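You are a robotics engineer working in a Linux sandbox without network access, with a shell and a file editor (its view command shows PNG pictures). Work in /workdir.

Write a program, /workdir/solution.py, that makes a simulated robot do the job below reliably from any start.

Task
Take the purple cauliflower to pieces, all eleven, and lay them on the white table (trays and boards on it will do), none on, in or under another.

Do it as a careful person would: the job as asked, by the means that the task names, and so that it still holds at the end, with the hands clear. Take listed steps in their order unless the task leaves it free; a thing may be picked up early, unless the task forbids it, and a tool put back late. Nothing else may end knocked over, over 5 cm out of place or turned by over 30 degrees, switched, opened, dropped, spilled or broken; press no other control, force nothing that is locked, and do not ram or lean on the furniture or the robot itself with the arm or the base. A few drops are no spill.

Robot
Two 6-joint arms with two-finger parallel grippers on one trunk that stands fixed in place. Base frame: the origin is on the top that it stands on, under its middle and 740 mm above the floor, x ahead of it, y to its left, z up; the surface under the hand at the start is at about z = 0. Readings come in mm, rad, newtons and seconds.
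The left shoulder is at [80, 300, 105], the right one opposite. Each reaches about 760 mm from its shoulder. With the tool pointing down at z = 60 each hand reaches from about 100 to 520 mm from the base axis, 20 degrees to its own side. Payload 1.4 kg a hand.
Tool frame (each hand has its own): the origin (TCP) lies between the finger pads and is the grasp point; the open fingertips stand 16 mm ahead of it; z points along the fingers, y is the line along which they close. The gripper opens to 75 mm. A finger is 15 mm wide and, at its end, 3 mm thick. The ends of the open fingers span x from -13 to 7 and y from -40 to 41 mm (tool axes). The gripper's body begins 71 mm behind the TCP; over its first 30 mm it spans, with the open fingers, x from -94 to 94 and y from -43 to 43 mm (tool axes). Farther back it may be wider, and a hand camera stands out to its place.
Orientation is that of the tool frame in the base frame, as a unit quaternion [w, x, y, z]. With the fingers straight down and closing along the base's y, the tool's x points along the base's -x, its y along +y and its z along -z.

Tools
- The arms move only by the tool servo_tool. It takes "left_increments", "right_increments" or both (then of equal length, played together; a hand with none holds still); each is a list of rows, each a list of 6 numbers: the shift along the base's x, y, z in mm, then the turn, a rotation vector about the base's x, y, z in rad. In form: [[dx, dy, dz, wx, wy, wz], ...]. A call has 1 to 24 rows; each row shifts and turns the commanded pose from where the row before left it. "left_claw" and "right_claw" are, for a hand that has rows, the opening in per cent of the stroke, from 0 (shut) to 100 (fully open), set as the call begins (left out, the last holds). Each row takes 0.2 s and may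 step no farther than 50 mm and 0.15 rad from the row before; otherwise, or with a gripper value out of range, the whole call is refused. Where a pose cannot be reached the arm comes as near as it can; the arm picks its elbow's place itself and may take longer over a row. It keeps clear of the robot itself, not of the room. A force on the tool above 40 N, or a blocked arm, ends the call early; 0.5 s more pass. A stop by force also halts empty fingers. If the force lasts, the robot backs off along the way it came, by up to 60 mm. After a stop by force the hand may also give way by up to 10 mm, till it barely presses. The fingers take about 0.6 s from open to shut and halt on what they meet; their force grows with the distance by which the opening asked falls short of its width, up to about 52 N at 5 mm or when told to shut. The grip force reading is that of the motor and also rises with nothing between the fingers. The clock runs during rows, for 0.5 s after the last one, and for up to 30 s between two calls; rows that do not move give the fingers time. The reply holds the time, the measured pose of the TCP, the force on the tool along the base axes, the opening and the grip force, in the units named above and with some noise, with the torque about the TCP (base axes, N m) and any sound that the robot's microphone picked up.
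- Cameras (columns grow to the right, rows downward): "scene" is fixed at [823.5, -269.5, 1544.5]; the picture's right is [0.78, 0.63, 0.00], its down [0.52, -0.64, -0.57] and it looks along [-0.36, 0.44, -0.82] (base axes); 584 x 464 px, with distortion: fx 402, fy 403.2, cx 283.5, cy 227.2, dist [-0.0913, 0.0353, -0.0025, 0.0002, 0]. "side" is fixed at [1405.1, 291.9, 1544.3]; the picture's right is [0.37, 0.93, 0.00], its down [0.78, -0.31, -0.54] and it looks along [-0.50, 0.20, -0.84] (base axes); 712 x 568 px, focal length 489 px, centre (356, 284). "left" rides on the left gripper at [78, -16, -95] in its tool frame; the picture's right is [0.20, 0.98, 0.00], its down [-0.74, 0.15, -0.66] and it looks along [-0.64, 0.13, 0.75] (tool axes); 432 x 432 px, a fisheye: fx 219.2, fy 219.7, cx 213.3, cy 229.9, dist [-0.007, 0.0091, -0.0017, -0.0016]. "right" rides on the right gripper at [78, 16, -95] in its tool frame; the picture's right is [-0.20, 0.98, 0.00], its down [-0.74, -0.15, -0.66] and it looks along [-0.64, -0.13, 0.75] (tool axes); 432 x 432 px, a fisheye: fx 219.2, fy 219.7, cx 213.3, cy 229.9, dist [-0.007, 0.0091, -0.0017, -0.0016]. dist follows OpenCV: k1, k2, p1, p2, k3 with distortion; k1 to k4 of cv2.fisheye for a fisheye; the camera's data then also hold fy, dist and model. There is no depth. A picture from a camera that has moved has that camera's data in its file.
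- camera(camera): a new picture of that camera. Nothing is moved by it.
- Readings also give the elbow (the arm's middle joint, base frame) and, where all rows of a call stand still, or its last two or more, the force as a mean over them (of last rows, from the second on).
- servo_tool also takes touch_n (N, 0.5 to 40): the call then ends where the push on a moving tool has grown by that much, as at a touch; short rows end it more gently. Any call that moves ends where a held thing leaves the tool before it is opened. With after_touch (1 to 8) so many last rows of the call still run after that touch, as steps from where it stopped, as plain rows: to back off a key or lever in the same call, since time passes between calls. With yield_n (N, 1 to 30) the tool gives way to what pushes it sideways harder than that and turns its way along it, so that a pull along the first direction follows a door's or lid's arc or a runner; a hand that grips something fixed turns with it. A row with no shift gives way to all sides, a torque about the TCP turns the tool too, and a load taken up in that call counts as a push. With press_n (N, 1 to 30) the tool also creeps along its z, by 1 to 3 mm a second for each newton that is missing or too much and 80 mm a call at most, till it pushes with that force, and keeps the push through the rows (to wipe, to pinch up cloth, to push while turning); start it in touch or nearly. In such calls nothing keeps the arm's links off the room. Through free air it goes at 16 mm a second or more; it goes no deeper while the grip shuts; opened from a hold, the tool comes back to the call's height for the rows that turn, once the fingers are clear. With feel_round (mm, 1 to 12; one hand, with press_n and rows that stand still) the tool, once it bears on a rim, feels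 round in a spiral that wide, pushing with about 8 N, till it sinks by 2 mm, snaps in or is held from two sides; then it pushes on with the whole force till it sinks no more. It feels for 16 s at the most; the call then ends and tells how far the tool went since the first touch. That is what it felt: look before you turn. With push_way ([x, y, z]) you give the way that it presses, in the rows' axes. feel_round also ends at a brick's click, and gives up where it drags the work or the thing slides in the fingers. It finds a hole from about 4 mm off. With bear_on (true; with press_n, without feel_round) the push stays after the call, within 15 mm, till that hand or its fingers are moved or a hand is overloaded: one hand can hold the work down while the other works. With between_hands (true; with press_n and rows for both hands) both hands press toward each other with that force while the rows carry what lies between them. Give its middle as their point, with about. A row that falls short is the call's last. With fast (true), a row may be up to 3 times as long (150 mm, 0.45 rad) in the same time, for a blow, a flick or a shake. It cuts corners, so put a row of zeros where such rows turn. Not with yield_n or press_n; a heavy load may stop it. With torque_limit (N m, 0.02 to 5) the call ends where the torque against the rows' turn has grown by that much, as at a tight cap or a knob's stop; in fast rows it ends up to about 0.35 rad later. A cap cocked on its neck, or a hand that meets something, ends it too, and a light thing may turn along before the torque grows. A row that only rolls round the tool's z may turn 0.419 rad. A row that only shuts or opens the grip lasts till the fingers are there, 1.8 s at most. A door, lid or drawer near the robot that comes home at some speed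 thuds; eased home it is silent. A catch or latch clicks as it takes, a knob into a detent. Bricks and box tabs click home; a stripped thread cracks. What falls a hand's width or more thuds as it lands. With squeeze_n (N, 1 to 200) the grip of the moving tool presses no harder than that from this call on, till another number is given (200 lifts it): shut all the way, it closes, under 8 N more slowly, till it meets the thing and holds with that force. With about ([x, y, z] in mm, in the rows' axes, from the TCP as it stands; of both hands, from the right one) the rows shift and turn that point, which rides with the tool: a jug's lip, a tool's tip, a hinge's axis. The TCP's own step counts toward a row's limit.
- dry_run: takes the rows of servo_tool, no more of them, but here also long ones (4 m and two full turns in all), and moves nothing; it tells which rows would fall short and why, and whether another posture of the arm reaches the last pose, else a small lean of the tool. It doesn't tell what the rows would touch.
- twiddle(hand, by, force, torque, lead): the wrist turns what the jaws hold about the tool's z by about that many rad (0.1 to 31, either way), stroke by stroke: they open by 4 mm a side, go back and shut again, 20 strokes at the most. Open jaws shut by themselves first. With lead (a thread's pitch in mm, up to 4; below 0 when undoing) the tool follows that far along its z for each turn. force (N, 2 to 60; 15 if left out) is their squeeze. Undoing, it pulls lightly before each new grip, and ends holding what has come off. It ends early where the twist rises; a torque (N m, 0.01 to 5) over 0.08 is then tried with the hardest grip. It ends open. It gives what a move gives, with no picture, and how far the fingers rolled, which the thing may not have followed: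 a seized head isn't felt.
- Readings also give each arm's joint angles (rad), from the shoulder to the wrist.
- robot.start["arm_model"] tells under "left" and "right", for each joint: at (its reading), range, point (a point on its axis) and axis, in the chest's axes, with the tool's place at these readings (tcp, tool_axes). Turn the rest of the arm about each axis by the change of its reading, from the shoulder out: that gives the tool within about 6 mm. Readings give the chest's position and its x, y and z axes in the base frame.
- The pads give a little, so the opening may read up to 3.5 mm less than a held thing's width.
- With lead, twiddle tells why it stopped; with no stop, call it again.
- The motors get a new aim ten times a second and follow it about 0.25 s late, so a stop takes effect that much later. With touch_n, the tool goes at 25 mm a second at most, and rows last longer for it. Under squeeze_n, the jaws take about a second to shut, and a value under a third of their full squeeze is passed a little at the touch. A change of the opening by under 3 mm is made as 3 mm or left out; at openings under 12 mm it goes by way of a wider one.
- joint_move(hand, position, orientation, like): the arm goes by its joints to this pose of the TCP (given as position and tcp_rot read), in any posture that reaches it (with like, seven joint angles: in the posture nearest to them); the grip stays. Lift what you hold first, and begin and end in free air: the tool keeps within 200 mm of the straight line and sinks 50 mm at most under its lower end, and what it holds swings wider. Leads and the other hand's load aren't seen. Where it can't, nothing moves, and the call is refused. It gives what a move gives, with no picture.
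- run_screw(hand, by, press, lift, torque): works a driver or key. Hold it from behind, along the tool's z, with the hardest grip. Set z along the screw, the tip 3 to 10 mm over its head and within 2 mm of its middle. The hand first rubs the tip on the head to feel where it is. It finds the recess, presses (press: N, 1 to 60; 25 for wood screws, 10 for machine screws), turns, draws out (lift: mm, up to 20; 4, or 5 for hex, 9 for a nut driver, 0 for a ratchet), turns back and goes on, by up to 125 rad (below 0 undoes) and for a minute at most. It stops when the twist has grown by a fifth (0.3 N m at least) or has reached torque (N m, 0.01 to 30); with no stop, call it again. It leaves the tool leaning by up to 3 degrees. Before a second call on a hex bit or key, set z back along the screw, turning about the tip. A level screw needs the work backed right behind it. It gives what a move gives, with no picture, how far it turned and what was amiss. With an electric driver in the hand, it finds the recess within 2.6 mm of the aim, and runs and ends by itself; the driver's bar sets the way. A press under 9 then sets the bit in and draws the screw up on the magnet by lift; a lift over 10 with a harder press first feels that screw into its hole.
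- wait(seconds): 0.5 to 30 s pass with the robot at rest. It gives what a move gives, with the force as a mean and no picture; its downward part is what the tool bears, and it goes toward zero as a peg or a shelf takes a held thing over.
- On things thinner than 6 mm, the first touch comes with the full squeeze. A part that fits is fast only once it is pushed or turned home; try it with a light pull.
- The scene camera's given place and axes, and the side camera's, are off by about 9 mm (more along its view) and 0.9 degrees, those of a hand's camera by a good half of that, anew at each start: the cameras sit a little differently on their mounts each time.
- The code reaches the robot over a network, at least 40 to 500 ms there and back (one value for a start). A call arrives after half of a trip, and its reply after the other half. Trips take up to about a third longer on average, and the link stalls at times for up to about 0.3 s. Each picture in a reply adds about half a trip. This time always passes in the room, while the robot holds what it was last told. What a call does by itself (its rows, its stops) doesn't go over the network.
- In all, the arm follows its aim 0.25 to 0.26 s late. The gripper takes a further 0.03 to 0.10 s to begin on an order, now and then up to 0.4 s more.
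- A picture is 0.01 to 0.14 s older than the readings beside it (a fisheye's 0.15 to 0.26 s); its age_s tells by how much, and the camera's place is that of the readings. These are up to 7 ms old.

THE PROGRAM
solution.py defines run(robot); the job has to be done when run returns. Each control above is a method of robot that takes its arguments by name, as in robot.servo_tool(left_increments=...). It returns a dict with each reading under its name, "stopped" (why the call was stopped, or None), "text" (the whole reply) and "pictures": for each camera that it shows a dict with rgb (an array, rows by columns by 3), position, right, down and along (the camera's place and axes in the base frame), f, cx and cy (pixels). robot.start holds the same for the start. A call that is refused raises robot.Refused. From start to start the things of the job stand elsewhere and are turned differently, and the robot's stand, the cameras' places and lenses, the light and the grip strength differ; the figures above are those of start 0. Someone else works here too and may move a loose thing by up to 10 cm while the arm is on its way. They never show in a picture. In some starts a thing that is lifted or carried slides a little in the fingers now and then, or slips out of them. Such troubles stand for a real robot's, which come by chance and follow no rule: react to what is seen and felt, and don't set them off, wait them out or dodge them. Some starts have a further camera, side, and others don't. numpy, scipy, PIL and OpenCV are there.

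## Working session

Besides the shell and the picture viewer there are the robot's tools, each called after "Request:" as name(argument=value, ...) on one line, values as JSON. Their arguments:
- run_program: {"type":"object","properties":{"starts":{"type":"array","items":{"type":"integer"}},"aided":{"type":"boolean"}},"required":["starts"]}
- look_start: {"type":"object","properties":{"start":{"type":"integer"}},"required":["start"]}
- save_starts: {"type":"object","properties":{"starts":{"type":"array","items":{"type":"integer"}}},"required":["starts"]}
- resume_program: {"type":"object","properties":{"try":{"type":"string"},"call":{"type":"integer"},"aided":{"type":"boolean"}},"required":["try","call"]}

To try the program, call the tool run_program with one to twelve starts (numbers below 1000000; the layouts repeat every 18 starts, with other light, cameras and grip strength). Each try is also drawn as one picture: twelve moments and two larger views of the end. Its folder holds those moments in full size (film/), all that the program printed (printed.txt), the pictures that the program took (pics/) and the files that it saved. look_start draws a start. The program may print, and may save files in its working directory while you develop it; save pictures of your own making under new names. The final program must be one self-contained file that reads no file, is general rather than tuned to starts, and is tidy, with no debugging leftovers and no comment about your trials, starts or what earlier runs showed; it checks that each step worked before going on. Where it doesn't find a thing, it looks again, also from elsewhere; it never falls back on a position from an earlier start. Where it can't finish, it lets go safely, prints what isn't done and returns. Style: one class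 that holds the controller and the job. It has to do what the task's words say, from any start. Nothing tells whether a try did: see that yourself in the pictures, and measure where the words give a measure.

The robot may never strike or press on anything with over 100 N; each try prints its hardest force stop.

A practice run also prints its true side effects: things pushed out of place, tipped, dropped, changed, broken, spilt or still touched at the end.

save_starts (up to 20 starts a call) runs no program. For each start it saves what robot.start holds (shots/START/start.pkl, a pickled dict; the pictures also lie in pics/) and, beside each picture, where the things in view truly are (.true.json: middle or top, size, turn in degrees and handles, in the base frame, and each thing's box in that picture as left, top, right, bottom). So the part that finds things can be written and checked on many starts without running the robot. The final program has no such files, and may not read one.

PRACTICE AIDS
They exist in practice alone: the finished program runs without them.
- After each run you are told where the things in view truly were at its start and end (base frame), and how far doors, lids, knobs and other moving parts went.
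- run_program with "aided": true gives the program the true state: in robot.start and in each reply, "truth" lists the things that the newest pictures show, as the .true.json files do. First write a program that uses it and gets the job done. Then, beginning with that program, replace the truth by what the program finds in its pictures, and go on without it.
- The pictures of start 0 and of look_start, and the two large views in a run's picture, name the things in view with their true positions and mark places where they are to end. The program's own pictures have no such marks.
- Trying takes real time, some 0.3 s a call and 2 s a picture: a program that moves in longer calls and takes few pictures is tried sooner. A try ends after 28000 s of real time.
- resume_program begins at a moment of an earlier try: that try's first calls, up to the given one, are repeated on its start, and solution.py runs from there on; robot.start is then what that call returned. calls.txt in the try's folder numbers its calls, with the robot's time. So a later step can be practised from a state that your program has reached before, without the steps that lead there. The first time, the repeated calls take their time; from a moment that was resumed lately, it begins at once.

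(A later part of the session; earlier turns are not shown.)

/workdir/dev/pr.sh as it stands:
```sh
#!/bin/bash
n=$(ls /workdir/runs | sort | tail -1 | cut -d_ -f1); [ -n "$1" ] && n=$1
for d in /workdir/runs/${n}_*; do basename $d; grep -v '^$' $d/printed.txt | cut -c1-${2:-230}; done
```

```bash
cd /workdir; cat src/job.py dev/x.py dev/f12.py dev/f11.py
```

```text
    # -- both hands

    def approach(self, hand, grip, gap):
        """Brings open fingers to just short of a grip on the head, looking on the way."""
        self.head.setdefault(hand, next(iter(self.head.values())))
        self.travel(hand, self.head[hand] @ back(grip, 60), **{hand + '_claw': min(gap / 0.75, 100)})
        if not self.follow(hand, (14, 0.08)):
            raise Trouble('the head is not where it was')
        for distance in (30, 10):
            self.settle(hand, self.head[hand] @ back(grip, distance), 1.0, 2)
            self.follow(hand, (4, 0.04))
        self.settle(hand, self.head[hand] @ back(grip, 10), 0.7, 3)

    def plan_pull(self, name, worker, holder, holds, grips):
        """Chooses the head's pose, the hold and the grip for pulling a floret."""
        held = [apply(hold, hand_points(40, self.nominal[holder][:3, 3])) for hold in holds]
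        best = None
        for hold, points in zip(holds, held):
            room = [min(cdist(apply(back(grip.pose, way), hand_points(grip.gap, self.nominal[worker][:3, 3])), points).min()
                        for way in (-10 * abs(grip.seam), 15, 40)) for grip in grips]
            faults = np.array([grip.fault + (max(0, 16 - r) / 4) ** 2 for grip, r in zip(grips, room)])
            T, picks, cost = stage([self.arm[holder], self.arm[worker]], [hold[None], np.array([grip.pose for grip in grips])],
                                   faults, SHAPE.axis[name], self.random, (0, self.angles(holder)))
            if best is None or cost < best[0]:
                best = cost, T, hold, grips[picks[1]]
        return best

    def brace(self, hands):
        """Notes how hands that have the head stand before they are loaded."""
        self.stance = {hand: SimpleNamespace(tool=self.tool(hand), head=self.head[hand], sag=self.sag(hand)) for hand in hands}

    def exert(self, worker, force, point, tools=None, rest=2):
        """Has a hand exert a force at a point, both in the head's frame, and the other one, if it holds, bear it."""
        paths = {}
        for hand, stance in self.stance.items():
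            poses = tools if tools and hand == worker else [stance.tool]
            push = stance.head[:3, :3] @ force * (1 if hand == worker else -1)
            aims = [self.loaded(hand, T, push, apply(inv(T) @ stance.head, point), stance.sag) for T in poses]
            paths[hand] = [between(self.aim[hand], aims[0], 0.5)] + aims
        return self.play(paths, rest)

    def work_in(self, hand, grip, force, way, tilt=0.0, rock=0.14):
        """Pushes the finger that stands in a seam deeper, rocking it in the seam's plane."""
        stance, tip = self.stance[hand], TIP + grip.seam * Y * (self.gap(hand) / 2 + 1.5)
        point = apply(inv(self.head[hand]) @ self.tool(hand), tip)
        axes = (stance.head @ grip.pose)[:3, :3] @ rot(tilt * grip.seam * X)
        turns = [axes @ rot(rock * share * Y) for share in [0] + [1, 0, -1, 0] * 2 * (rock > 0)]
        self.exert(hand, force * way, point, [pose(apply(stance.head, point) - R @ tip, R) for R in turns])

    def take(self, hand, name, grip):
        """Shuts a hand on a floret."""
        self.approach(hand, grip.pose, grip.gap)
        self.brace([hand] + [self.carrier] * bool(self.carrier))
        self.line(hand, self.offset(hand, self.head[hand] @ grip.pose), 4)
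        if grip.seam:
            way = -SHAPE.axis[name] if self.carrier else -Z
            self.work_in(hand, grip, 5, way, rock=0)
            self.note('press', hand, True)
            self.jaws(hand, 0, 8, squeeze_n=7)
            self.note('shut', hand, True)
            self.work_in(hand, grip, 12, way)
            self.note('wig', hand, True)
            self.jaws(hand, 0, 4, squeeze_n=18)
            self.work_in(hand, grip, 0, way, rock=0)
        else:
            self.settle(hand, self.head[hand] @ grip.pose, 1.5, 1)
        self.jaws(hand, 0, 7, squeeze_n=26)

    def pull(self, name, worker):
        """Pulls the hands apart along a floret's stalk, harder and harder. True if the floret came off."""
        self.brace(HANDS)
        axis, grip = SHAPE.axis[name], inv(self.head[worker]) @ self.tool(worker)
        pops = self.pops
        for force in (14, 22, 26, 29, 32, 35, 38, 41):
            free = self.exert(worker, force * axis, HEART)
            way = apply(inv(self.head[worker]) @ self.tool(worker) @ inv(grip), HEART + 60 * axis) - HEART - 60 * axis
            if norm(way) > 25 + 0.6 * force or self.gap(worker) < 5 or not free:
                break
        print('   F', force, way.round(), '%.0f %.0f' % (norm(self.force(worker)), norm(self.force(self.carrier))), self.gap(worker), self.gap(self.carrier), self.pops - pops)
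        return norm(way) > 25 + 0.6 * force and self.gap(worker) > 5

    # -- laying down

    def lay(self, hand, points):
        """Lays what a hand holds, given by points in the tool's frame, on a free spot."""
        arm, others, middle = self.arm[hand], self.others(hand), points.mean(0)
        self.load[hand] = convex(points).points[::3]
        spots = self.random.uniform([150, -250], [580, 250], (1500, 2))
        local = np.abs(apply(inv(self.tray), np.c_[spots, np.zeros(len(spots))])[:, :2])
        edge = (local - BOARD[:2]).max(1)
        out = unit(np.c_[spots - arm.points[0][:2], np.zeros(len(spots))])
        lean = self.random.uniform(0.1, 0.5, (len(spots), 1))
        R = frame(np.sin(lean) * out - np.cos(lean) * Z, np.cross(out, Z) * self.random.choice([-1, 1], (len(spots), 1)))
        lowest = (points @ R[:, 2].T).min(0)
        T = pose(np.c_[spots - (R @ middle)[:, :2], BOARD[2] * (edge < 0) - lowest], R)
        angles, margin = posture(arm, T)
        room = cdist(spots, self.laid + [[-999, 0]]).min(1)
        cost = ((np.maximum(0, 115 - room) / 15) ** 2 + (np.maximum(0, 45 - np.abs(edge)) / 20) ** 2 + (edge < 0)
                + (np.maximum(0, 0.25 - np.minimum(margin, posture(arm, pose(70 * Z) @ T)[1])) / 0.05) ** 2 + room.clip(0, 200) / 100
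                + norm(spots - [450, 1.2 * arm.points[0][1]], axis=1) / 200 + 0.2 * np.abs(angles - self.angles(hand))[:, 5] - lean[:, 0])
        for i in np.argsort(cost)[:200]:
            above = pose(65 * Z) @ T[i]
            if min(self.clearance(hand, posture(arm, P)[0], others, floor=-99) for P in (T[i], above)) > 25:
                break
        self.travel(hand, above)
        self.settle(hand, pose(25 * Z) @ T[i], 3, 1)
        self.line(hand, self.offset(hand, pose(-6 * Z) @ T[i]), 5, touch_n=5)
        self.note('lay %s low %.0f' % (spots[i].round(), apply(self.tool(hand), points)[:, 2].min()), hand)
        self.jaws(hand, self.gap(hand) + 30, 4)
        self.load[hand] = np.empty((0, 3))
        self.line(hand, pose(30 * Z) @ back(self.aim[hand], 45), 15)
        self.laid.append(spots[i])

    def hold(self, hand, grip):
        """Shuts a hand on the core."""
        self.approach(hand, back(grip, 12), 58)
        self.line(hand, self.offset(hand, self.head[hand] @ grip), 6)
        self.settle(hand, self.head[hand] @ grip, 1.5, 2)
        self.note('in', hand)
        self.jaws(hand, 0, 7, squeeze_n=15)
        self.jaws(hand, 0, 4, squeeze_n=46)
        self.note('shut', hand, True)

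    def pick_off(self, name, worker, holder, only=None):
        obstacles = cKDTree(apply(inv(self.head[holder]) @ self.tool(holder), hand_points(self.gap(holder), self.nominal[holder][:3, 3])))
        grips = [grip for grip in grips_on(name, self.parts, obstacles, self.random) if only is None or only(grip)]
        cost, T, hold, grip = self.plan_pull(name, worker, holder, [inv(self.head[holder]) @ self.tool(holder)], grips)
        print(name, 'cost %.1f fault %.1f seam %d gap %.0f' % (cost, grip.fault, grip.seam, grip.gap), apply(T, HEART).round(), 'z', grip.pose[:3, 2].round(2).tolist(), 'y', grip.pose[:3, 1].round(2).tolist())
        self.travel(holder, T @ hold)
        self.settle(holder, T @ hold, 3, 2)
        self.take(worker, name, grip)
        self.note('took', worker, True)
        points = apply(inv(self.tool(worker)) @ self.head[worker], SHAPE.bodies[name].points)
        if self.pull(name, worker):
            self.parts = self.parts.replace(name, '')
            self.carry(holder)
            self.note('hold', holder, True)
            self.lay(worker, points)
            return True
        return False
import pickle
np.set_printoptions(suppress=True,precision=1,linewidth=200)
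def Mtruth(r):
    c=[t for t in r['truth'] if t['name']=='purple cauliflower'][0];return pose(c['centre'],rot(np.radians(c['yaw'])*Z))@pose([0,19.5,-19.5])
def sounds(r): return ' '.join(l for l in r['text'].split('\n') if not l.startswith(('left','right','chest','time','stops so','taken')))[:50]
class Dev(Cook):
    def __init__(s,robot,state=None):
        s.n=0
        if state:
            s.__dict__.update(pickle.load(open('/workdir/dev/%s.pkl'%state,'rb')));s.robot=robot;s.now.update({k:v for k,v in robot.start.items() if k!='pictures'})
            if not hasattr(s.arm['left'],'wrist'):
                st=pickle.load(open('/workdir/shots/0/start.pkl','rb'));s.arm={h:make_arm(st['arm_model'][h],pose(st['chest position'],np.array(st['chest axes']).T)) for h in HANDS};s.carrier=None;s.load={h:np.empty((0,3)) for h in HANDS}
        else: Cook.__init__(s,robot)
    def call(s,control,**a):
        s.n+=1;r=Cook.call(s,control,**a)
        if r.get('stopped'): print('STOP',r['stopped'][:90])
        return r
    def keep(s,name):
        pickle.dump({k:v for k,v in s.__dict__.items() if k not in('robot','seen')},open('/workdir/dev/%s.pkl'%name,'wb'));print('KEEP',name,'call',s.n)
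    def st(s,tag,h,see=True):
        snd=sounds(s.now)
        if see: Cook.follow(s,h,(5,.05));s.shot(tag)
        T=inv(s.head[h])@s.tool(h);gp=s.gap(h);Rm=s.head[h][:3,:3].T
        print(tag,'tips',apply(T,TIP-Y*(gp/2+1.5)),apply(T,TIP+Y*(gp/2+1.5)),'z',T[:3,2].round(2).tolist(),'g%.1f/%.0f'%(gp,s.now[h+'_gripper_force']),'F',(Rm@s.force(h)).round(),'a%.2f'%s.seen[2] if see else '',snd)
    def follow(s,h,*a):
        old=s.head[h];r=Cook.follow(s,h,*a);d=inv(old)@s.head[h]
        if VERB[0]: print('    see',h[0],'%.2f'%s.seen[2],(apply(d,[20,-30,30])-[20,-30,30]).round(),np.degrees(rotvec(d)).round());s.shot(h[0])
        return r
    def note(s,tag,h,see=False):
        if not see and tag.startswith('depth'): s.shot(tag)
        if tag.startswith('lay'): print(tag,'gap',s.gap(h),'F',s.force(h).round())
        else: s.st(tag,h,see)
    def place(s,h,tip2,z,y,gap):
        "tool poses (in M) with the finger on the +y side at tip2"
        R=frame(z,y);c=np.array(tip2,float)-R[:,1]*(gap/2+1.5);out=[]
        for A in(R,R@rot(np.pi*Z)):
            G=pose(c-A@TIP,A);q=s.solve(h,s.head[h]@back(G,30));q2=s.solve(h,s.head[h]@G)
            if q is not None and q2 is not None: out.append((min(s.clearance(h,q,s.others(h),gap),12)-np.abs(q-s.arm[h].home).sum(),G))
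        return max(out,key=lambda o:o[0])[1]
    def near(s,h,G,gap,d=(30,8)):
        s.travel(h,s.head[h]@back(G,d[0]+15),**{h+'_claw':gap/0.75});s.follow(h)
        for k in d:
            s.settle(h,s.head[h]@back(G,k),1.0,2);s.follow(h,(4,0.04))
        s.settle(h,s.head[h]@back(G,d[-1]),0.7,3)
    def wiggle(s,h,axis,amp,n=2,**o):
        A=s.aim[h];p=apply(A,TIP);w=A[:3,:3]@axis
        return s.play({h:[about(p,w*amp*k)@A for k in[1,0,-1,0]*n]},2,**o)
    def press(s,h,F,way,rows=3,**o):
        return s.play({h:[s.aim[h]]*rows},press_n=F,push_way=list(way),**o)
    def odd(s,h):
        t=s.call('camera',camera=h).get('truth',[])
        print([(x['name'][7:10],np.round(x['centre']).astype(int).tolist()) for x in t if 'purple' in x['name']])
    def turn_plan(s,h,tip2,y,gap,goal):
        "grip and planar path that brings the head nearest to goal"
        H=s.head[h];c=np.array([20,-37,0.]);p0,p1=apply(H,c),apply(goal,c);ang=rotvec(goal[:3,:3]@H[:3,:3].T)[2];best=(-1,);oth=s.others(h)
        for lx in(0,.15,-.15,.3,-.3,.45,-.45):
          for ly in(.15,0,.3):
            R=frame([lx,ly,-1],y);cc=np.array(tip2,float)-R[:,1]*(gap/2+1.5)
            for A in(R,R@rot(np.pi*Z)):
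                G=pose(cc-A@TIP,A);q=s.solve(h,H@back(G,45))
                if q is None: continue
                n=0;path=[]
                for k in np.linspace(0,1,13):
                    Mo=pose((p1-p0)*[k,k,0])@about(p0,ang*k*Z);q=inverse(s.arm[h],Mo@H@back(G,25),q)
                    if q is None: break
                    n=k;path.append(Mo)
                sc=n-0.05*abs(lx)-0.05*abs(ly-.15)
                if sc>best[0]: best=(sc,G,path)
        return best
    def shot(s,text='',size=135,zoom=1.0):
        view,T,a=s.seen;mask=render(view,T,s.parts)[0];im=view.soft.clip(0,255).astype(np.uint8)[...,::-1].copy()
        c=project(view,apply(T,np.mean([SHAPE.bodies[n].middle for n in s.parts],0))).astype(int).clip(0,431)
        cut=lambda a,i:cv2.resize(cv2.copyMakeBorder(a,size,size,size,size,0)[c[1]:c[1]+2*size,c[0]:c[0]+2*size],None,fx=zoom,fy=zoom,interpolation=i)
        im=cut(im,cv2.INTER_CUBIC);m=cut(mask,cv2.INTER_LINEAR)
        cv2.drawContours(im,cv2.findContours((m>0.5).astype(np.uint8),cv2.RETR_LIST,cv2.CHAIN_APPROX_NONE)[0],-1,(0,255,0),1)
        if inv(T)[1,3]>0:
            for q in (project(view,apply(T,face_edges(s.parts)[0]))-c+size)*zoom: cv2.circle(im,tuple(q.astype(int).tolist()),0,(0,0,255),-1)
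        cv2.putText(im,'%s %.2f'%(text,a),(3,14),0,0.5,(0,0,255),1);SHOTS.append(im)
SHOTS=[];VERB=[1]
def end(cols=4,last=12):
    ims=SHOTS[-last:]
    while ims and len(ims)%cols: ims.append(0*ims[0])
    if ims: cv2.imwrite('/workdir/tmp/m.png',np.vstack([np.hstack(ims[i:i+cols]) for i in range(0,len(ims),cols)]))
    print('\n'*2500)
def tau(g,h):
    T,p,a=forward(g.arm[h],g.angles(h));return -jacobian(T,p,a).T@np.r_[g.force(h),1000*np.array(g.now[h+'_moment'])]/1000
class W:
    def __init__(w,g,h,name,S,z,y,width,lead=1.5):
        w.g,w.h,w.name=g,h,name;gap=min(75,width+8);R=frame(z,y);w.G=G=g.place(h,np.array(S)+lead*R[:,1],z,y,gap);w.p0=g.pops;w.side=np.sign(G[:3,1]@R[:,1])
        g.near(h,G,gap);w.sag=g.sag(h);w.R=(g.head[h]@G)[:3,:3];w.up=g.head[h][:3,2]
        g.line(h,g.offset(h,g.head[h]@G),4);w.push(5,T=g.head[h]@G);g.st(name+' press',h)
    def tip(w): return TIP+w.side*Y*(w.g.gap(w.h)/2+1.5)
    def push(w,F,amp=0,n=2,way=None,T=None,axis=Y,**o):
        g,h=w.g,w.h;T=g.tool(h) if T is None else T;t=w.tip();p=apply(T,t);T=pose(p-w.R@t,w.R);f=-w.up*F if way is None else g.head[h][:3,:3]@unit(way)*F
        ks=[0]+[1,0,-1,0]*n if amp else [0]
        return g.play({h:[g.loaded(h,about(p,w.R@axis*amp*k)@T,f,t,w.sag) for k in ks]},2,**o)
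    def run(w,Fs=(12,16,18,20,22,24),sq=7,amp=0.14,way=None,tilts=(0,0,.1,.1,.1,.1)):
        g,h=w.g,w.h
        g.jaws(h,0,8,squeeze_n=sq);g.st('shut',h)
        for F,t in zip(Fs,tilts):
            w.tilt(t);w.push(F,amp,way=way);g.st('wig%d'%F,h)
            if g.pops>w.p0: return True
            if g.gap(h)<8: break
        return False
    def away(w,slot):
        g,h,name=w.g,w.h,w.name
        w.R=g.tool(h)[:3,:3];w.push(0);g.jaws(h,0,4,squeeze_n=12);H=g.head[h];u=H[:3,:3]@SHAPE.axis[name]
        g.parts=g.parts.replace(name,'');A=pose(u*12+4*Z)@g.aim[h];g.play({h:[pose(-u*6)@A,A,pose(unit(u+Z)*30)@A]},2);g.st('out',h)
        T=g.tool(h);z=unit(unit((np.array([*slot,0])-g.arm[h].points[0])*[1,1,0])*0.3-Z)
        for a in(0,1,-1,2,-2):
            G=pose([*slot,48],frame(z,rot(a*.7*Z)@T[:3,1]))
            if g.solve(h,back(G,60)) is not None: break
        g.travel(h,back(G,60));g.line(h,G);print('lay gap',g.gap(h));g.jaws(h,75,4);g.line(h,back(G,60))
    def keep(w,name): w.g.w={k:v for k,v in w.__dict__.items() if k!='g'};w.g.keep(name)
    def tilt(w,a):
        "positive: the fingertips swing toward finger 1's side"
        w.R=w.R@rot(a*w.side*X)
def again(robot,name):
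    g=Dev(robot,name);w=W.__new__(W);w.__dict__.update(g.w);w.g=g;return g,w
NOM=dict(zip('KABCDEFGHIJ',[[436,103,31],[498,108,30],[487,105,55],[488,82,33],[461,104,71],[467,81,56],[464,65,32],[435,95,67],[438,69,38],[417,98,55],[419,80,35]]))
def tr(g):
    t=[x for x in g.now.get('truth',[]) if 'purple' in x['name']]
    print('   ',' '.join('%d,%d,%d/%d'%(*x['centre'],x['yaw']) for x in t))
def rel(g):
    "offsets of the pieces from their seats, by a rigid fit"
    t=[x for x in g.now.get('truth',[]) if 'purple' in x['name']]
    if len(t)<11: print('    only',len(t));return
    P=np.array([x['centre'] for x in t],float);N=np.array(list(NOM.values()),float);w=np.array([k in g.parts for k in NOM])*1.0;w0=w.copy()
    for _ in range(12):
        a,b=np.average(N,0,w),np.average(P,0,w);R=Rotation.align_vectors(P-b,N-a,w)[0].as_matrix();d=(P-b)@R-(N-a);w=w0/(1+(norm(d,axis=1)/1.0)**2)
    d=d@rot(np.radians(4)*Z)
    print('    tilt %.0f z%.0f'%(np.degrees(np.arccos(R[2,2])),P[0,2]),' '.join('%s%s/%d'%(k,v.round().astype(int).tolist(),x['yaw']-t[0]['yaw']) for k,v,x in zip(NOM,d,t) if k in g.parts and (norm(v)>1.5 or abs(x['yaw']-t[0]['yaw'])>1)))
def out(w,d=25):
    g,h=w.g,w.h;u=-g.tool(h)[:3,2];A=g.aim[h];p=apply(A,TIP)
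    g.play({h:[pose(u*(i+1)*d/16)@about(p,A[:3,:3]@(Y*.12*np.sin(i*np.pi/2)))@A for i in range(13)]+[pose(u*d)@A]},2)

class P:
    "both hands on the head"
    def __init__(p,g,h,k):
        p.g,p.h,p.k=g,h,k;p.sag={a:g.sag(a) for a in(h,k)};p.T={a:g.tool(a) for a in(h,k)};p.H={a:g.head[a].copy() for a in(h,k)}
    def aims(p,f,pt=HEART,move=np.eye(4)):
        g=p.g;o={}
        for a,sg in((p.h,1),(p.k,-1)):
            T=p.H[a]@move@inv(p.H[a])@p.T[a] if a==p.h else p.T[a]
            o[a]=g.loaded(a,T,sg*p.H[a][:3,:3]@f,apply(inv(T)@p.H[a],pt),p.sag[a])
        return o
    def go(p,f,pt=HEART,n=2,rest=2,**o):
        A=p.aims(f,pt);g=p.g
        return g.play({a:[between(g.aim[a],A[a],(i+1)/n) for i in range(n)] for a in A},rest,**o)
    def pull(p,name,Fs=(12,18,22,25,28,31,34,37)):
        g,h,k=p.g,p.h,p.k;p0=g.pops;u=SHAPE.axis[name];r0=inv(g.tool(k))@g.tool(h)
        for F in Fs:
            p.go(u*F);d=inv(p.H[k])@p.T[k]@inv(g.tool(k))@g.tool(h)@inv(p.T[h])@p.H[k]
            print('  F',F,'w',(g.head[h][:3,:3].T@g.force(h)).round(),'h',(g.head[k][:3,:3].T@g.force(k)).round(),'rel',(apply(d,HEART+60*u)-HEART-60*u).round(),np.degrees(rotvec(d)).round(),'shift',(g.tool(k)-p.T[k])[:3,3].round(),'gaps %.1f %.1f'%(g.gap(h),g.gap(k)),sounds(g.now))
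            if g.pops>p0 or g.gap(h)<3 or g.gap(k)<3 or (apply(d,HEART+60*u)-HEART-60*u)@u>30: return g.pops>p0
def lags(g,h,k,u,F,move=np.eye(4)):
    o=[]
    for a,sg in((k,-1),(h,1)):
        H=g.head[a];T=H@move@inv(H)@g.tool(a);q,m=posture(g.arm[a],T);s=strain(g.arm[a],q,apply(H@move,HEART),sg*F*(H@move)[:3,:3]@u)
        o.append(np.abs(s).max()+max(0,.15-m)+max(0,100-apply(T,KNUCKLES)[:,2].min())/100)
    return o
def restage(g,h,k,u):
    best=(max(lags(g,h,k,u,38)),np.zeros(6));print('lag',best[0])
    for i in range(1500):
        x=best[1]+g.random.normal(size=6)*np.repeat([15,.1],3)*(1-i/1500);c=max(lags(g,h,k,u,38,pose(x[:3],rot(x[3:]))))+.0001*norm(x[:3])+.02*norm(x[3:])
        if c<best[0]: best=(c,x)
    x=best[1];print('->',best[0],x[:3],np.degrees(x[3:]));n=int(max(norm(x[:3])/12,norm(x[3:])/.05))+1
    sag={a:g.sag(a) for a in(h,k)}
    g.play({a:[g.loaded(a,g.head[a]@pose(x[:3]*(i+1)/n,rot(x[3:]*(i+1)/n))@inv(g.head[a])@g.tool(a),np.zeros(3),HEART,sag[a]) for i in range(n)] for a in(h,k)},2)
    print('lag',lags(g,h,k,u,38))
def ramp(g,h,name,side=np.zeros(3),Fs=(14,22,26,29,32,35,38,41)):
    g.brace(HANDS);axis,grip=SHAPE.axis[name],inv(g.head[h])@g.tool(h);p0=g.pops
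    for F in Fs:
        ok=g.exert(h,F*axis+side,HEART);way=apply(inv(g.head[h])@g.tool(h)@inv(grip),HEART+60*axis)-HEART-60*axis
        print('   F',F,way.round(),(g.head[h][:3,:3].T@g.force(h)).round(),'%.0f %.0f'%(norm(g.force(h)),norm(g.force(g.carrier))),g.gap(h),g.gap(g.carrier),g.pops-p0)
        if not ok or g.pops>p0 or norm(way)>50: break
def aims(g,h,f,pt=HEART):
    return {a:g.loaded(a,s.tool,s.head[:3,:3]@f*(1 if a==h else -1),apply(inv(s.tool)@s.head,pt),s.sag) for a,s in g.stance.items()}
def tugs(g,h,name,side=np.zeros(3),Fs=(24,27,30,33,36,39,42),base=12,hold=1):
    g.brace(HANDS);axis,grip=SHAPE.axis[name],inv(g.head[h])@g.tool(h);p0=g.pops;g.exert(h,base*axis+side,HEART)
    row=lambda A,B:np.r_[B[:3,3]-A[:3,3],rotvec(B[:3,:3]@A[:3,:3].T)].tolist()
    for F in Fs:
        A=aims(g,h,F*axis+side);two=max(max(np.array(apart(g.aim[a],A[a]))/[148,.44]) for a in A)>1
        rows={a+'_increments':[list(np.array(row(g.aim[a],A[a]))/(1+two))]*(1+two)+[[0]*6]*hold+[list(np.array(row(A[a],g.aim[a]))/(1+two))]*(1+two)+[[0]*6] for a in A}
        t=g.now['time'];r=g.call('servo_tool',fast=True,**rows);way=apply(inv(g.head[h])@g.tool(h)@inv(grip),HEART+60*axis)-HEART-60*axis
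        print('   F',F,two,way.round(),'%.0f %.0f'%(norm(g.force(h)),norm(g.force(g.carrier))),g.gap(h),g.gap(g.carrier),g.pops-p0,'%.1fs'%(g.now['time']-t))
        if r['stopped'] or g.pops>p0 or norm(way)>40: break
def wrench(g,h,f,pt,m,rest=2):
    "force f at pt plus moment m (N mm), in M"
    P={}
    for a,s in g.stance.items():
        sg=1 if a==h else -1;q=inverse(g.arm[a],s.tool,g.angles(a),-.3);T,p,ax=forward(g.arm[a],q);R=s.head[:3,:3]
        A=forward(g.arm[a],q+s.sag+sg*(np.cross(ax,apply(s.head,pt)-p)@(R@f)+ax@(R@m))/STIFFNESS)[0];P[a]=[between(g.aim[a],A,.5),A]
    return g.play(P,rest)
def wtest(g,h,tag,f,pt,m,ks):
    grip=inv(g.head[h])@g.tool(h);p0=g.pops
    for k in ks:
        ok=wrench(g,h,np.array(f)*k,np.array(pt,float),np.array(m)*k);d=inv(g.head[h])@g.tool(h)@inv(grip)
        print('  ',tag,k,(apply(d,pt)-pt).round(),np.degrees(rotvec(d)).round(),'M',(g.head[h][:3,:3].T@g.now[h+'_moment']).round(2).tolist(),g.gap(h),g.gap(g.carrier),g.pops-p0)
        if g.pops>p0 or not ok or norm(rotvec(d))>.5: break
    wrench(g,h,np.zeros(3),np.array(pt,float),np.zeros(3));return g.pops>p0

def see(g,h):
    g.call('camera',camera='scene');rel2(g)
def rel2(g):
    t=[x for x in g.now.get('truth',[]) if 'purple' in x['name']]
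    if len(t)<11: print('    only',len(t));return
    P=np.array([x['centre'] for x in t],float);N=np.array(list(NOM.values()),float);w=np.array([k in g.parts for k in NOM])*1.0;w0=w.copy()
    for _ in range(12):
        a,b=np.average(N,0,w),np.average(P,0,w);R=Rotation.align_vectors(P-b,N-a,w)[0].as_matrix();d=(P-b)@R-(N-a);w=w0/(1+(norm(d,axis=1)/1.0)**2)
    d=d@rot(np.radians(4)*Z)
    print('    ',' '.join('%s%s'%(k,v.round().astype(int).tolist()) for k,v,x in zip(NOM,d,t) if k in g.parts and norm(v)>1.2))
def upto(g,name,h,k,state,only=lambda x:not x.seam):
    "go as far as the grip and keep the state"
    class Stop(Exception): pass
    def pull(*a): raise Stop
    g.pull=pull
    try: g.pick_off(name,h,k,only)
    except Stop: pass
    del g.pull;g.keep(state)
def bend(g,h,tag,c,w,angs,f=np.zeros(3)):
    "turn the two hands against each other about c (in M)"
    grip=inv(g.head[h])@g.tool(h);p0=g.pops;A=aims(g,h,f)
    for a in list(angs)+[0]:
        ok=g.play({x:[about(apply(s.head,c),s.head[:3,:3]@w*a*(1 if x==h else -1)*.5)@A[x]] for x,s in g.stance.items()},2);d=inv(g.head[h])@g.tool(h)@inv(grip)
        R=g.head[h][:3,:3].T;F=R@g.force(h);M=R@g.now[h+'_moment']+np.cross(apply(inv(g.head[h]),g.tool(h)[:3,3])-c,F)/1000
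        if a or g.pops>p0: print('  ',tag,a,(apply(d,c)-c).round(),np.degrees(rotvec(d)).round(),'F',F.round(),'M',M.round(2).tolist(),g.gap(h),g.gap(g.carrier),g.pops-p0)
        if g.pops>p0: return True
        if not ok: g.brace(HANDS);return False
def run(robot):
    g=Dev(robot,'c0_preF');h,k='left','right';VERB[0]=0
    g.brace(HANDS);u=SHAPE.axis['F'];c=HEART+30*u
    G=inv(g.head[h])@g.tool(h);y=unit(G[:3,1]-u*(G[:3,1]@u));x=np.cross(y,u);print(x,y)
    for m,t in((x,'mx+'),(-x,'mx-'),(u,'tw+'),(y,'my+')):
        if bend(g,h,t,c,m,[.3,.5,.7,.9]): break
    see(g,h)
    end()
def run(robot):
    g=Dev(robot,'c0_offB');h,k='left','right';VERB[0]=1
    try:
        for n in 'CEFH':
            ok=g.pick_off(n,h,k,lambda x:not x.seam);see(g,h)
            if not ok: break
            g.keep('c0_off'+n)
    except Trouble as t: print('TROUBLE',t)
    end(5,25)
```

View /workdir/start0/pics/000_left.png

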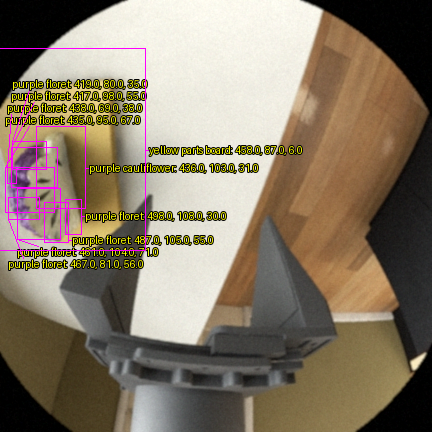

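```bash
cd /workdir; ls runs | tail -20; ls runs/095_start0 runs/095_start0/pics | head -60; cat shots/0/pics/000_left.true.json | head -c 3000; ls shots/0/pics
```

```text
078_start0
079_start0
080_start0
081_start0
082_start0
083_start0
084_start0
085_start0
086_start0
087_start0
088_start0
089_start0
090_start0
091_start0
092_start0
093_start0
094_start0
095_start0
096_start0
097_start0
runs/095_start0:
calls.txt
film
film.png
pics
printed.txt
solution.py

runs/095_start0/pics:
284_scene.json
284_scene.png
289_left.json
289_left.png
292_left.json
292_left.png
295_left.json
295_left.png
301_left.json
301_left.png
{"time_s": 0.0, "things": [{"name": "white table", "top": [468.0, -45.0, 0.0], "size": [1193.0, 780.0], "yaw": 0.0}, {"name": "purple cauliflower", "centre": [436.0, 103.0, 31.0], "size": [92.0, 39.0, 39.0], "yaw": 4.0, "tilt": 0, "foot_top_z": [12.0, 51.0], "box": [36, 126, 85, 208]}, {"name": "purple floret", "centre": [498.0, 108.0, 30.0], "size": [46.0, 38.0, 35.0], "yaw": 4.0, "tilt": 0, "foot_top_z": [12.0, 47.0], "box": [65, 199, 81, 234]}, {"name": "purple floret", "centre": [487.0, 105.0, 55.0], "size": [48.0, 42.0, 50.0], "yaw": 4.0, "tilt": 0, "foot_top_z": [30.0, 80.0], "box": [44, 202, 68, 242]}, {"name": "purple floret", "centre": [488.0, 82.0, 33.0], "size": [48.0, 50.0, 42.0], "yaw": 4.0, "tilt": 0, "foot_top_z": [12.0, 55.0]}, {"name": "purple floret", "centre": [461.0, 104.0, 71.0], "size": [45.0, 40.0, 56.0], "yaw": 4.0, "tilt": 0, "foot_top_z": [43.0, 99.0], "box": [17, 188, 60, 239]}, {"name": "purple floret", "centre": [467.0, 81.0, 56.0], "size": [47.0, 52.0, 52.0], "yaw": 4.0, "tilt": 0, "foot_top_z": [30.0, 82.0], "box": [8, 197, 39, 219]}, {"name": "purple floret", "centre": [464.0, 65.0, 32.0], "size": [42.0, 56.0, 40.0], "yaw": 4.0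, "tilt": 0, "foot_top_z": [12.0, 52.0]}, {"name": "purple floret", "centre": [435.0, 95.0, 67.0], "size": [33.0, 53.0, 57.0], "yaw": 4.0, "tilt": 0, "foot_top_z": [39.0, 96.0], "box": [5, 167, 54, 212]}, {"name": "purple floret", "centre": [438.0, 69.0, 38.0], "size": [33.0, 54.0, 52.0], "yaw": 4.0, "tilt": 0, "foot_top_z": [12.0, 64.0], "box": [7, 167, 16, 183]}, {"name": "purple floret", "centre": [417.0, 98.0, 55.0], "size": [31.0, 44.0, 49.0], "yaw": 4.0, "tilt": 0, "foot_top_z": [30.0, 79.0], "box": [11, 147, 57, 187]}, {"name": "purple floret", "centre": [419.0, 80.0, 35.0], "size": [31.0, 50.0, 45.0], "yaw": 4.0, "tilt": 0, "foot_top_z": [12.0, 57.0], "box": [12, 141, 46, 169]}, {"name": "yellow parts board", "centre": [458.0, 87.0, 6.0], "size": [240.0, 200.0, 12.0], "yaw": -176.0, "tilt": 0, "foot_top_z": [0.0, 12.0], "box": [-29, 48, 145, 250]}]}000_left.json
000_left.png
000_left.true.json
000_right.json
000_right.png
000_right.true.json
000_scene.json
000_scene.png
000_scene.true.json
000_side.json
000_side.png
000_side.true.json
```

```bash
cd /workdir; for n in 084 085 086; do bash dev/pr.sh $n 200; awk '/^def run/{p=1} p' runs/${n}_start0/solution.py | tail -15; done
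```

```text
084_start0
H cost 7.0 fault 1.3 seam 0 gap 73 [334. -79. 251.] z [0.67, 0.71, -0.21] y [-0.01, 0.29, 0.96]
    see l 0.63 [24.  7.  9.] [-1. -0.  3.]
    see l 0.57 [ 3.  4. -2.] [-1. -0. -1.]
    see l 0.50 [ 0. -0.  1.] [-0. -1. -0.]
took tips [ -2.  -51.8  -5.9] [ -4.5 -38.   39.2] z [0.68, 0.71, -0.18] g44.2/23 F [-2. -2. -1.] a0.53 heard: pop
   F 14 [-1. -5.  3.] 9 11 44.2 36.6 0
   F 22 [-2. -7.  5.] 15 17 40.9 36.6 1
   F 26 [-2. -8.  7.] 19 20 40.5 36.6 0
   F 29 [-3. -8.  7.] 21 23 40.5 36.6 0
   F 32 [-4. -9. 10.] 24 26 40.5 36.6 0
   F 35 [ -4. -10.  11.] 26 27 40.2 36.6 0
   F 38 [ -5. -10.  13.] 28 29 40.0 36.6 0
   F 41 [ -6. -13.  20.] 29 30 39.1 36.6 0
def run(robot):
    g=Dev(robot,'c0_offG');h,k='left','right'
    try:
        for n in 'HF':
            if not g.pick_off(n,h,k,False): break
            g.keep('c0_off'+n)
    except Trouble as t: print('TROUBLE',t)
    end(4,8)
085_start0
KEEP c0_nearH call 152
in tips [ -1.7 -56.6 -15.5] [ -2.6 -34.2  56.6] z [0.67, 0.71, -0.21] g72.5/0 F [-1. -1.  0.] a0.53 
     C[0, 0, 2]
sq5 tips [  0.3 -54.5 -11.7] [ -0.7 -33.5  54. ] z [0.65, 0.73, -0.22] g66.0/2 F [-1. -2.  0.] a0.60 
     C[1, 1, 1]
sq10 tips [ -0.2 -54.5 -11.8] [ -2.  -34.4  52.5] z [0.64, 0.73, -0.21] g64.4/12 F [-2. -2. -0.] a0.59 
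     C[0, 0, 2]
sq15 tips [ -1.5 -54.8 -12.1] [ -2.6 -34.9  52.1] z [0.65, 0.73, -0.21] g64.2/12 F [-2. -2. -0.] a0.48 
     C[0, 0, 2]
sq20 tips [ -1.5 -54.2 -12.1] [ -2.7 -35.   51.6] z [0.66, 0.72, -0.21] g63.5/17 F [-2. -3. -0.] a0.46 
     C[0, 1, 2]
sq26 tips [ -4.3 -52.4  -5.4] [ -5.  -38.   40.3] z [0.68, 0.7, -0.21] g44.9/21 F [-2. -3. -1.] a0.53 heard: pop, pop
     K[1, 1, 1] C[0, 0, 2] F[-1, 1, 3] H[-1, -1, 0]
F14 tips [ -4.2 -52.9  -5. ] [ -5.3 -39.3  38.9] z [0.71, 0.68, -0.19] g43.0/24 F [ 1.  6. -5.] a0.50 
     C[0, 0, 2] F[-1, 1, 2] H[-1, -1, -1]
F22 tips [ -2.7 -52.4  -4.4] [ -4.6 -38.9  39.1] z [0.7, 0.69, -0.18] g42.6/23 F [ 1. 12. -8.] a0.52 
     C[0, 0, 2] F[-1, 0, 2] H[-1, -1, 0]
F30 tips [ -1.9 -53.9  -2.7] [ -5.2 -40.6  39.7] z [0.71, 0.69, -0.16] g41.6/22 F [  3.  17. -11.] a0.55 
     K[1, 1, 1] C[0, 0, 2] F[-1, 1, 3] H[-2, -1, -1]
F38 tips [ -27.4 -121.9  175.1] [ -42.4 -105.1  210.4] z [0.91, 0.35, 0.22] g38.9/22 F [ 3.  6. -5.] a0.44 
     F[-1, 0, 1] H[-56, -99, 152]
def run(robot):
    g=Dev(robot,'c0_offG');h,k='left','right';name='H';VERB[0]=0
    obstacles = cKDTree(apply(inv(g.head[k]) @ g.tool(k), hand_points(g.gap(k), g.nominal[k][:3, 3])))
    grips=grips_on(name,g.parts,obstacles,g.random)
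    cost,T,hold,grip=g.plan_pull(name,h,k,[inv(g.head[k])@g.tool(k)],grips)
    g.travel(k,T@hold);g.settle(k,T@hold,3,2);g.approach(h,grip.pose,grip.gap);g.keep('c0_nearH')
    g.line(h,g.offset(h,g.head[h]@grip.pose),4);g.settle(h,g.head[h]@grip.pose,1.5,1);g.st('in',h);see(g,h)
    for F in(5,10,15,20,26):
        g.jaws(h,0,7,squeeze_n=F);g.st('sq%d'%F,h);see(g,h)
    g.brace(HANDS)
    for F in(14,22,30,38):
        g.exert(h,F*SHAPE.axis[name],HEART);g.st('F%d'%F,h);see(g,h)
    end(4,12)
086_start0
B cost 36.0 fault 3.0 seam 1 gap 58 [256. -63. 189.] z [-0.02, 0.45, -0.89] y [0.03, -0.89, -0.45]
    see l 0.66 [ -1.   3. -20.] [ 2. -1. -2.]
    see l 0.61 [-2.  0.  2.] [-0.  0. -0.]
    see l 0.64 [-1.  1.  2.] [-1. -1. -1.]
    see l 0.58 [-0. -0. -3.] [0. 1. 0.]
depth 33 tips [97.9  2.3 34.2] [100.4 -16.3  20.6] z [-0.02, 0.59, -0.81] g20.2/2 F [ 5. -3.  7.]  
took tips [108.1 -13.1  19.7] [108.4 -15.8  18.3] z [-0.01, 0.46, -0.89] g0.0/26 F [-1. -2.  1.] a0.57 
   F 14 [35. 29. 55.] 2 1 0.0 36.6 0
     
def run(robot):
    g=Dev(robot,'c0_offG');h,k='left','right';VERB[0]=1
    try:
        for n in 'BA':
            ok=g.pick_off(n,h,k,n=='B');see(g,h)
            if not ok: break
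            g.keep('c0_off'+n)
    except Trouble as t: print('TROUBLE',t)
    end(4,12)
```

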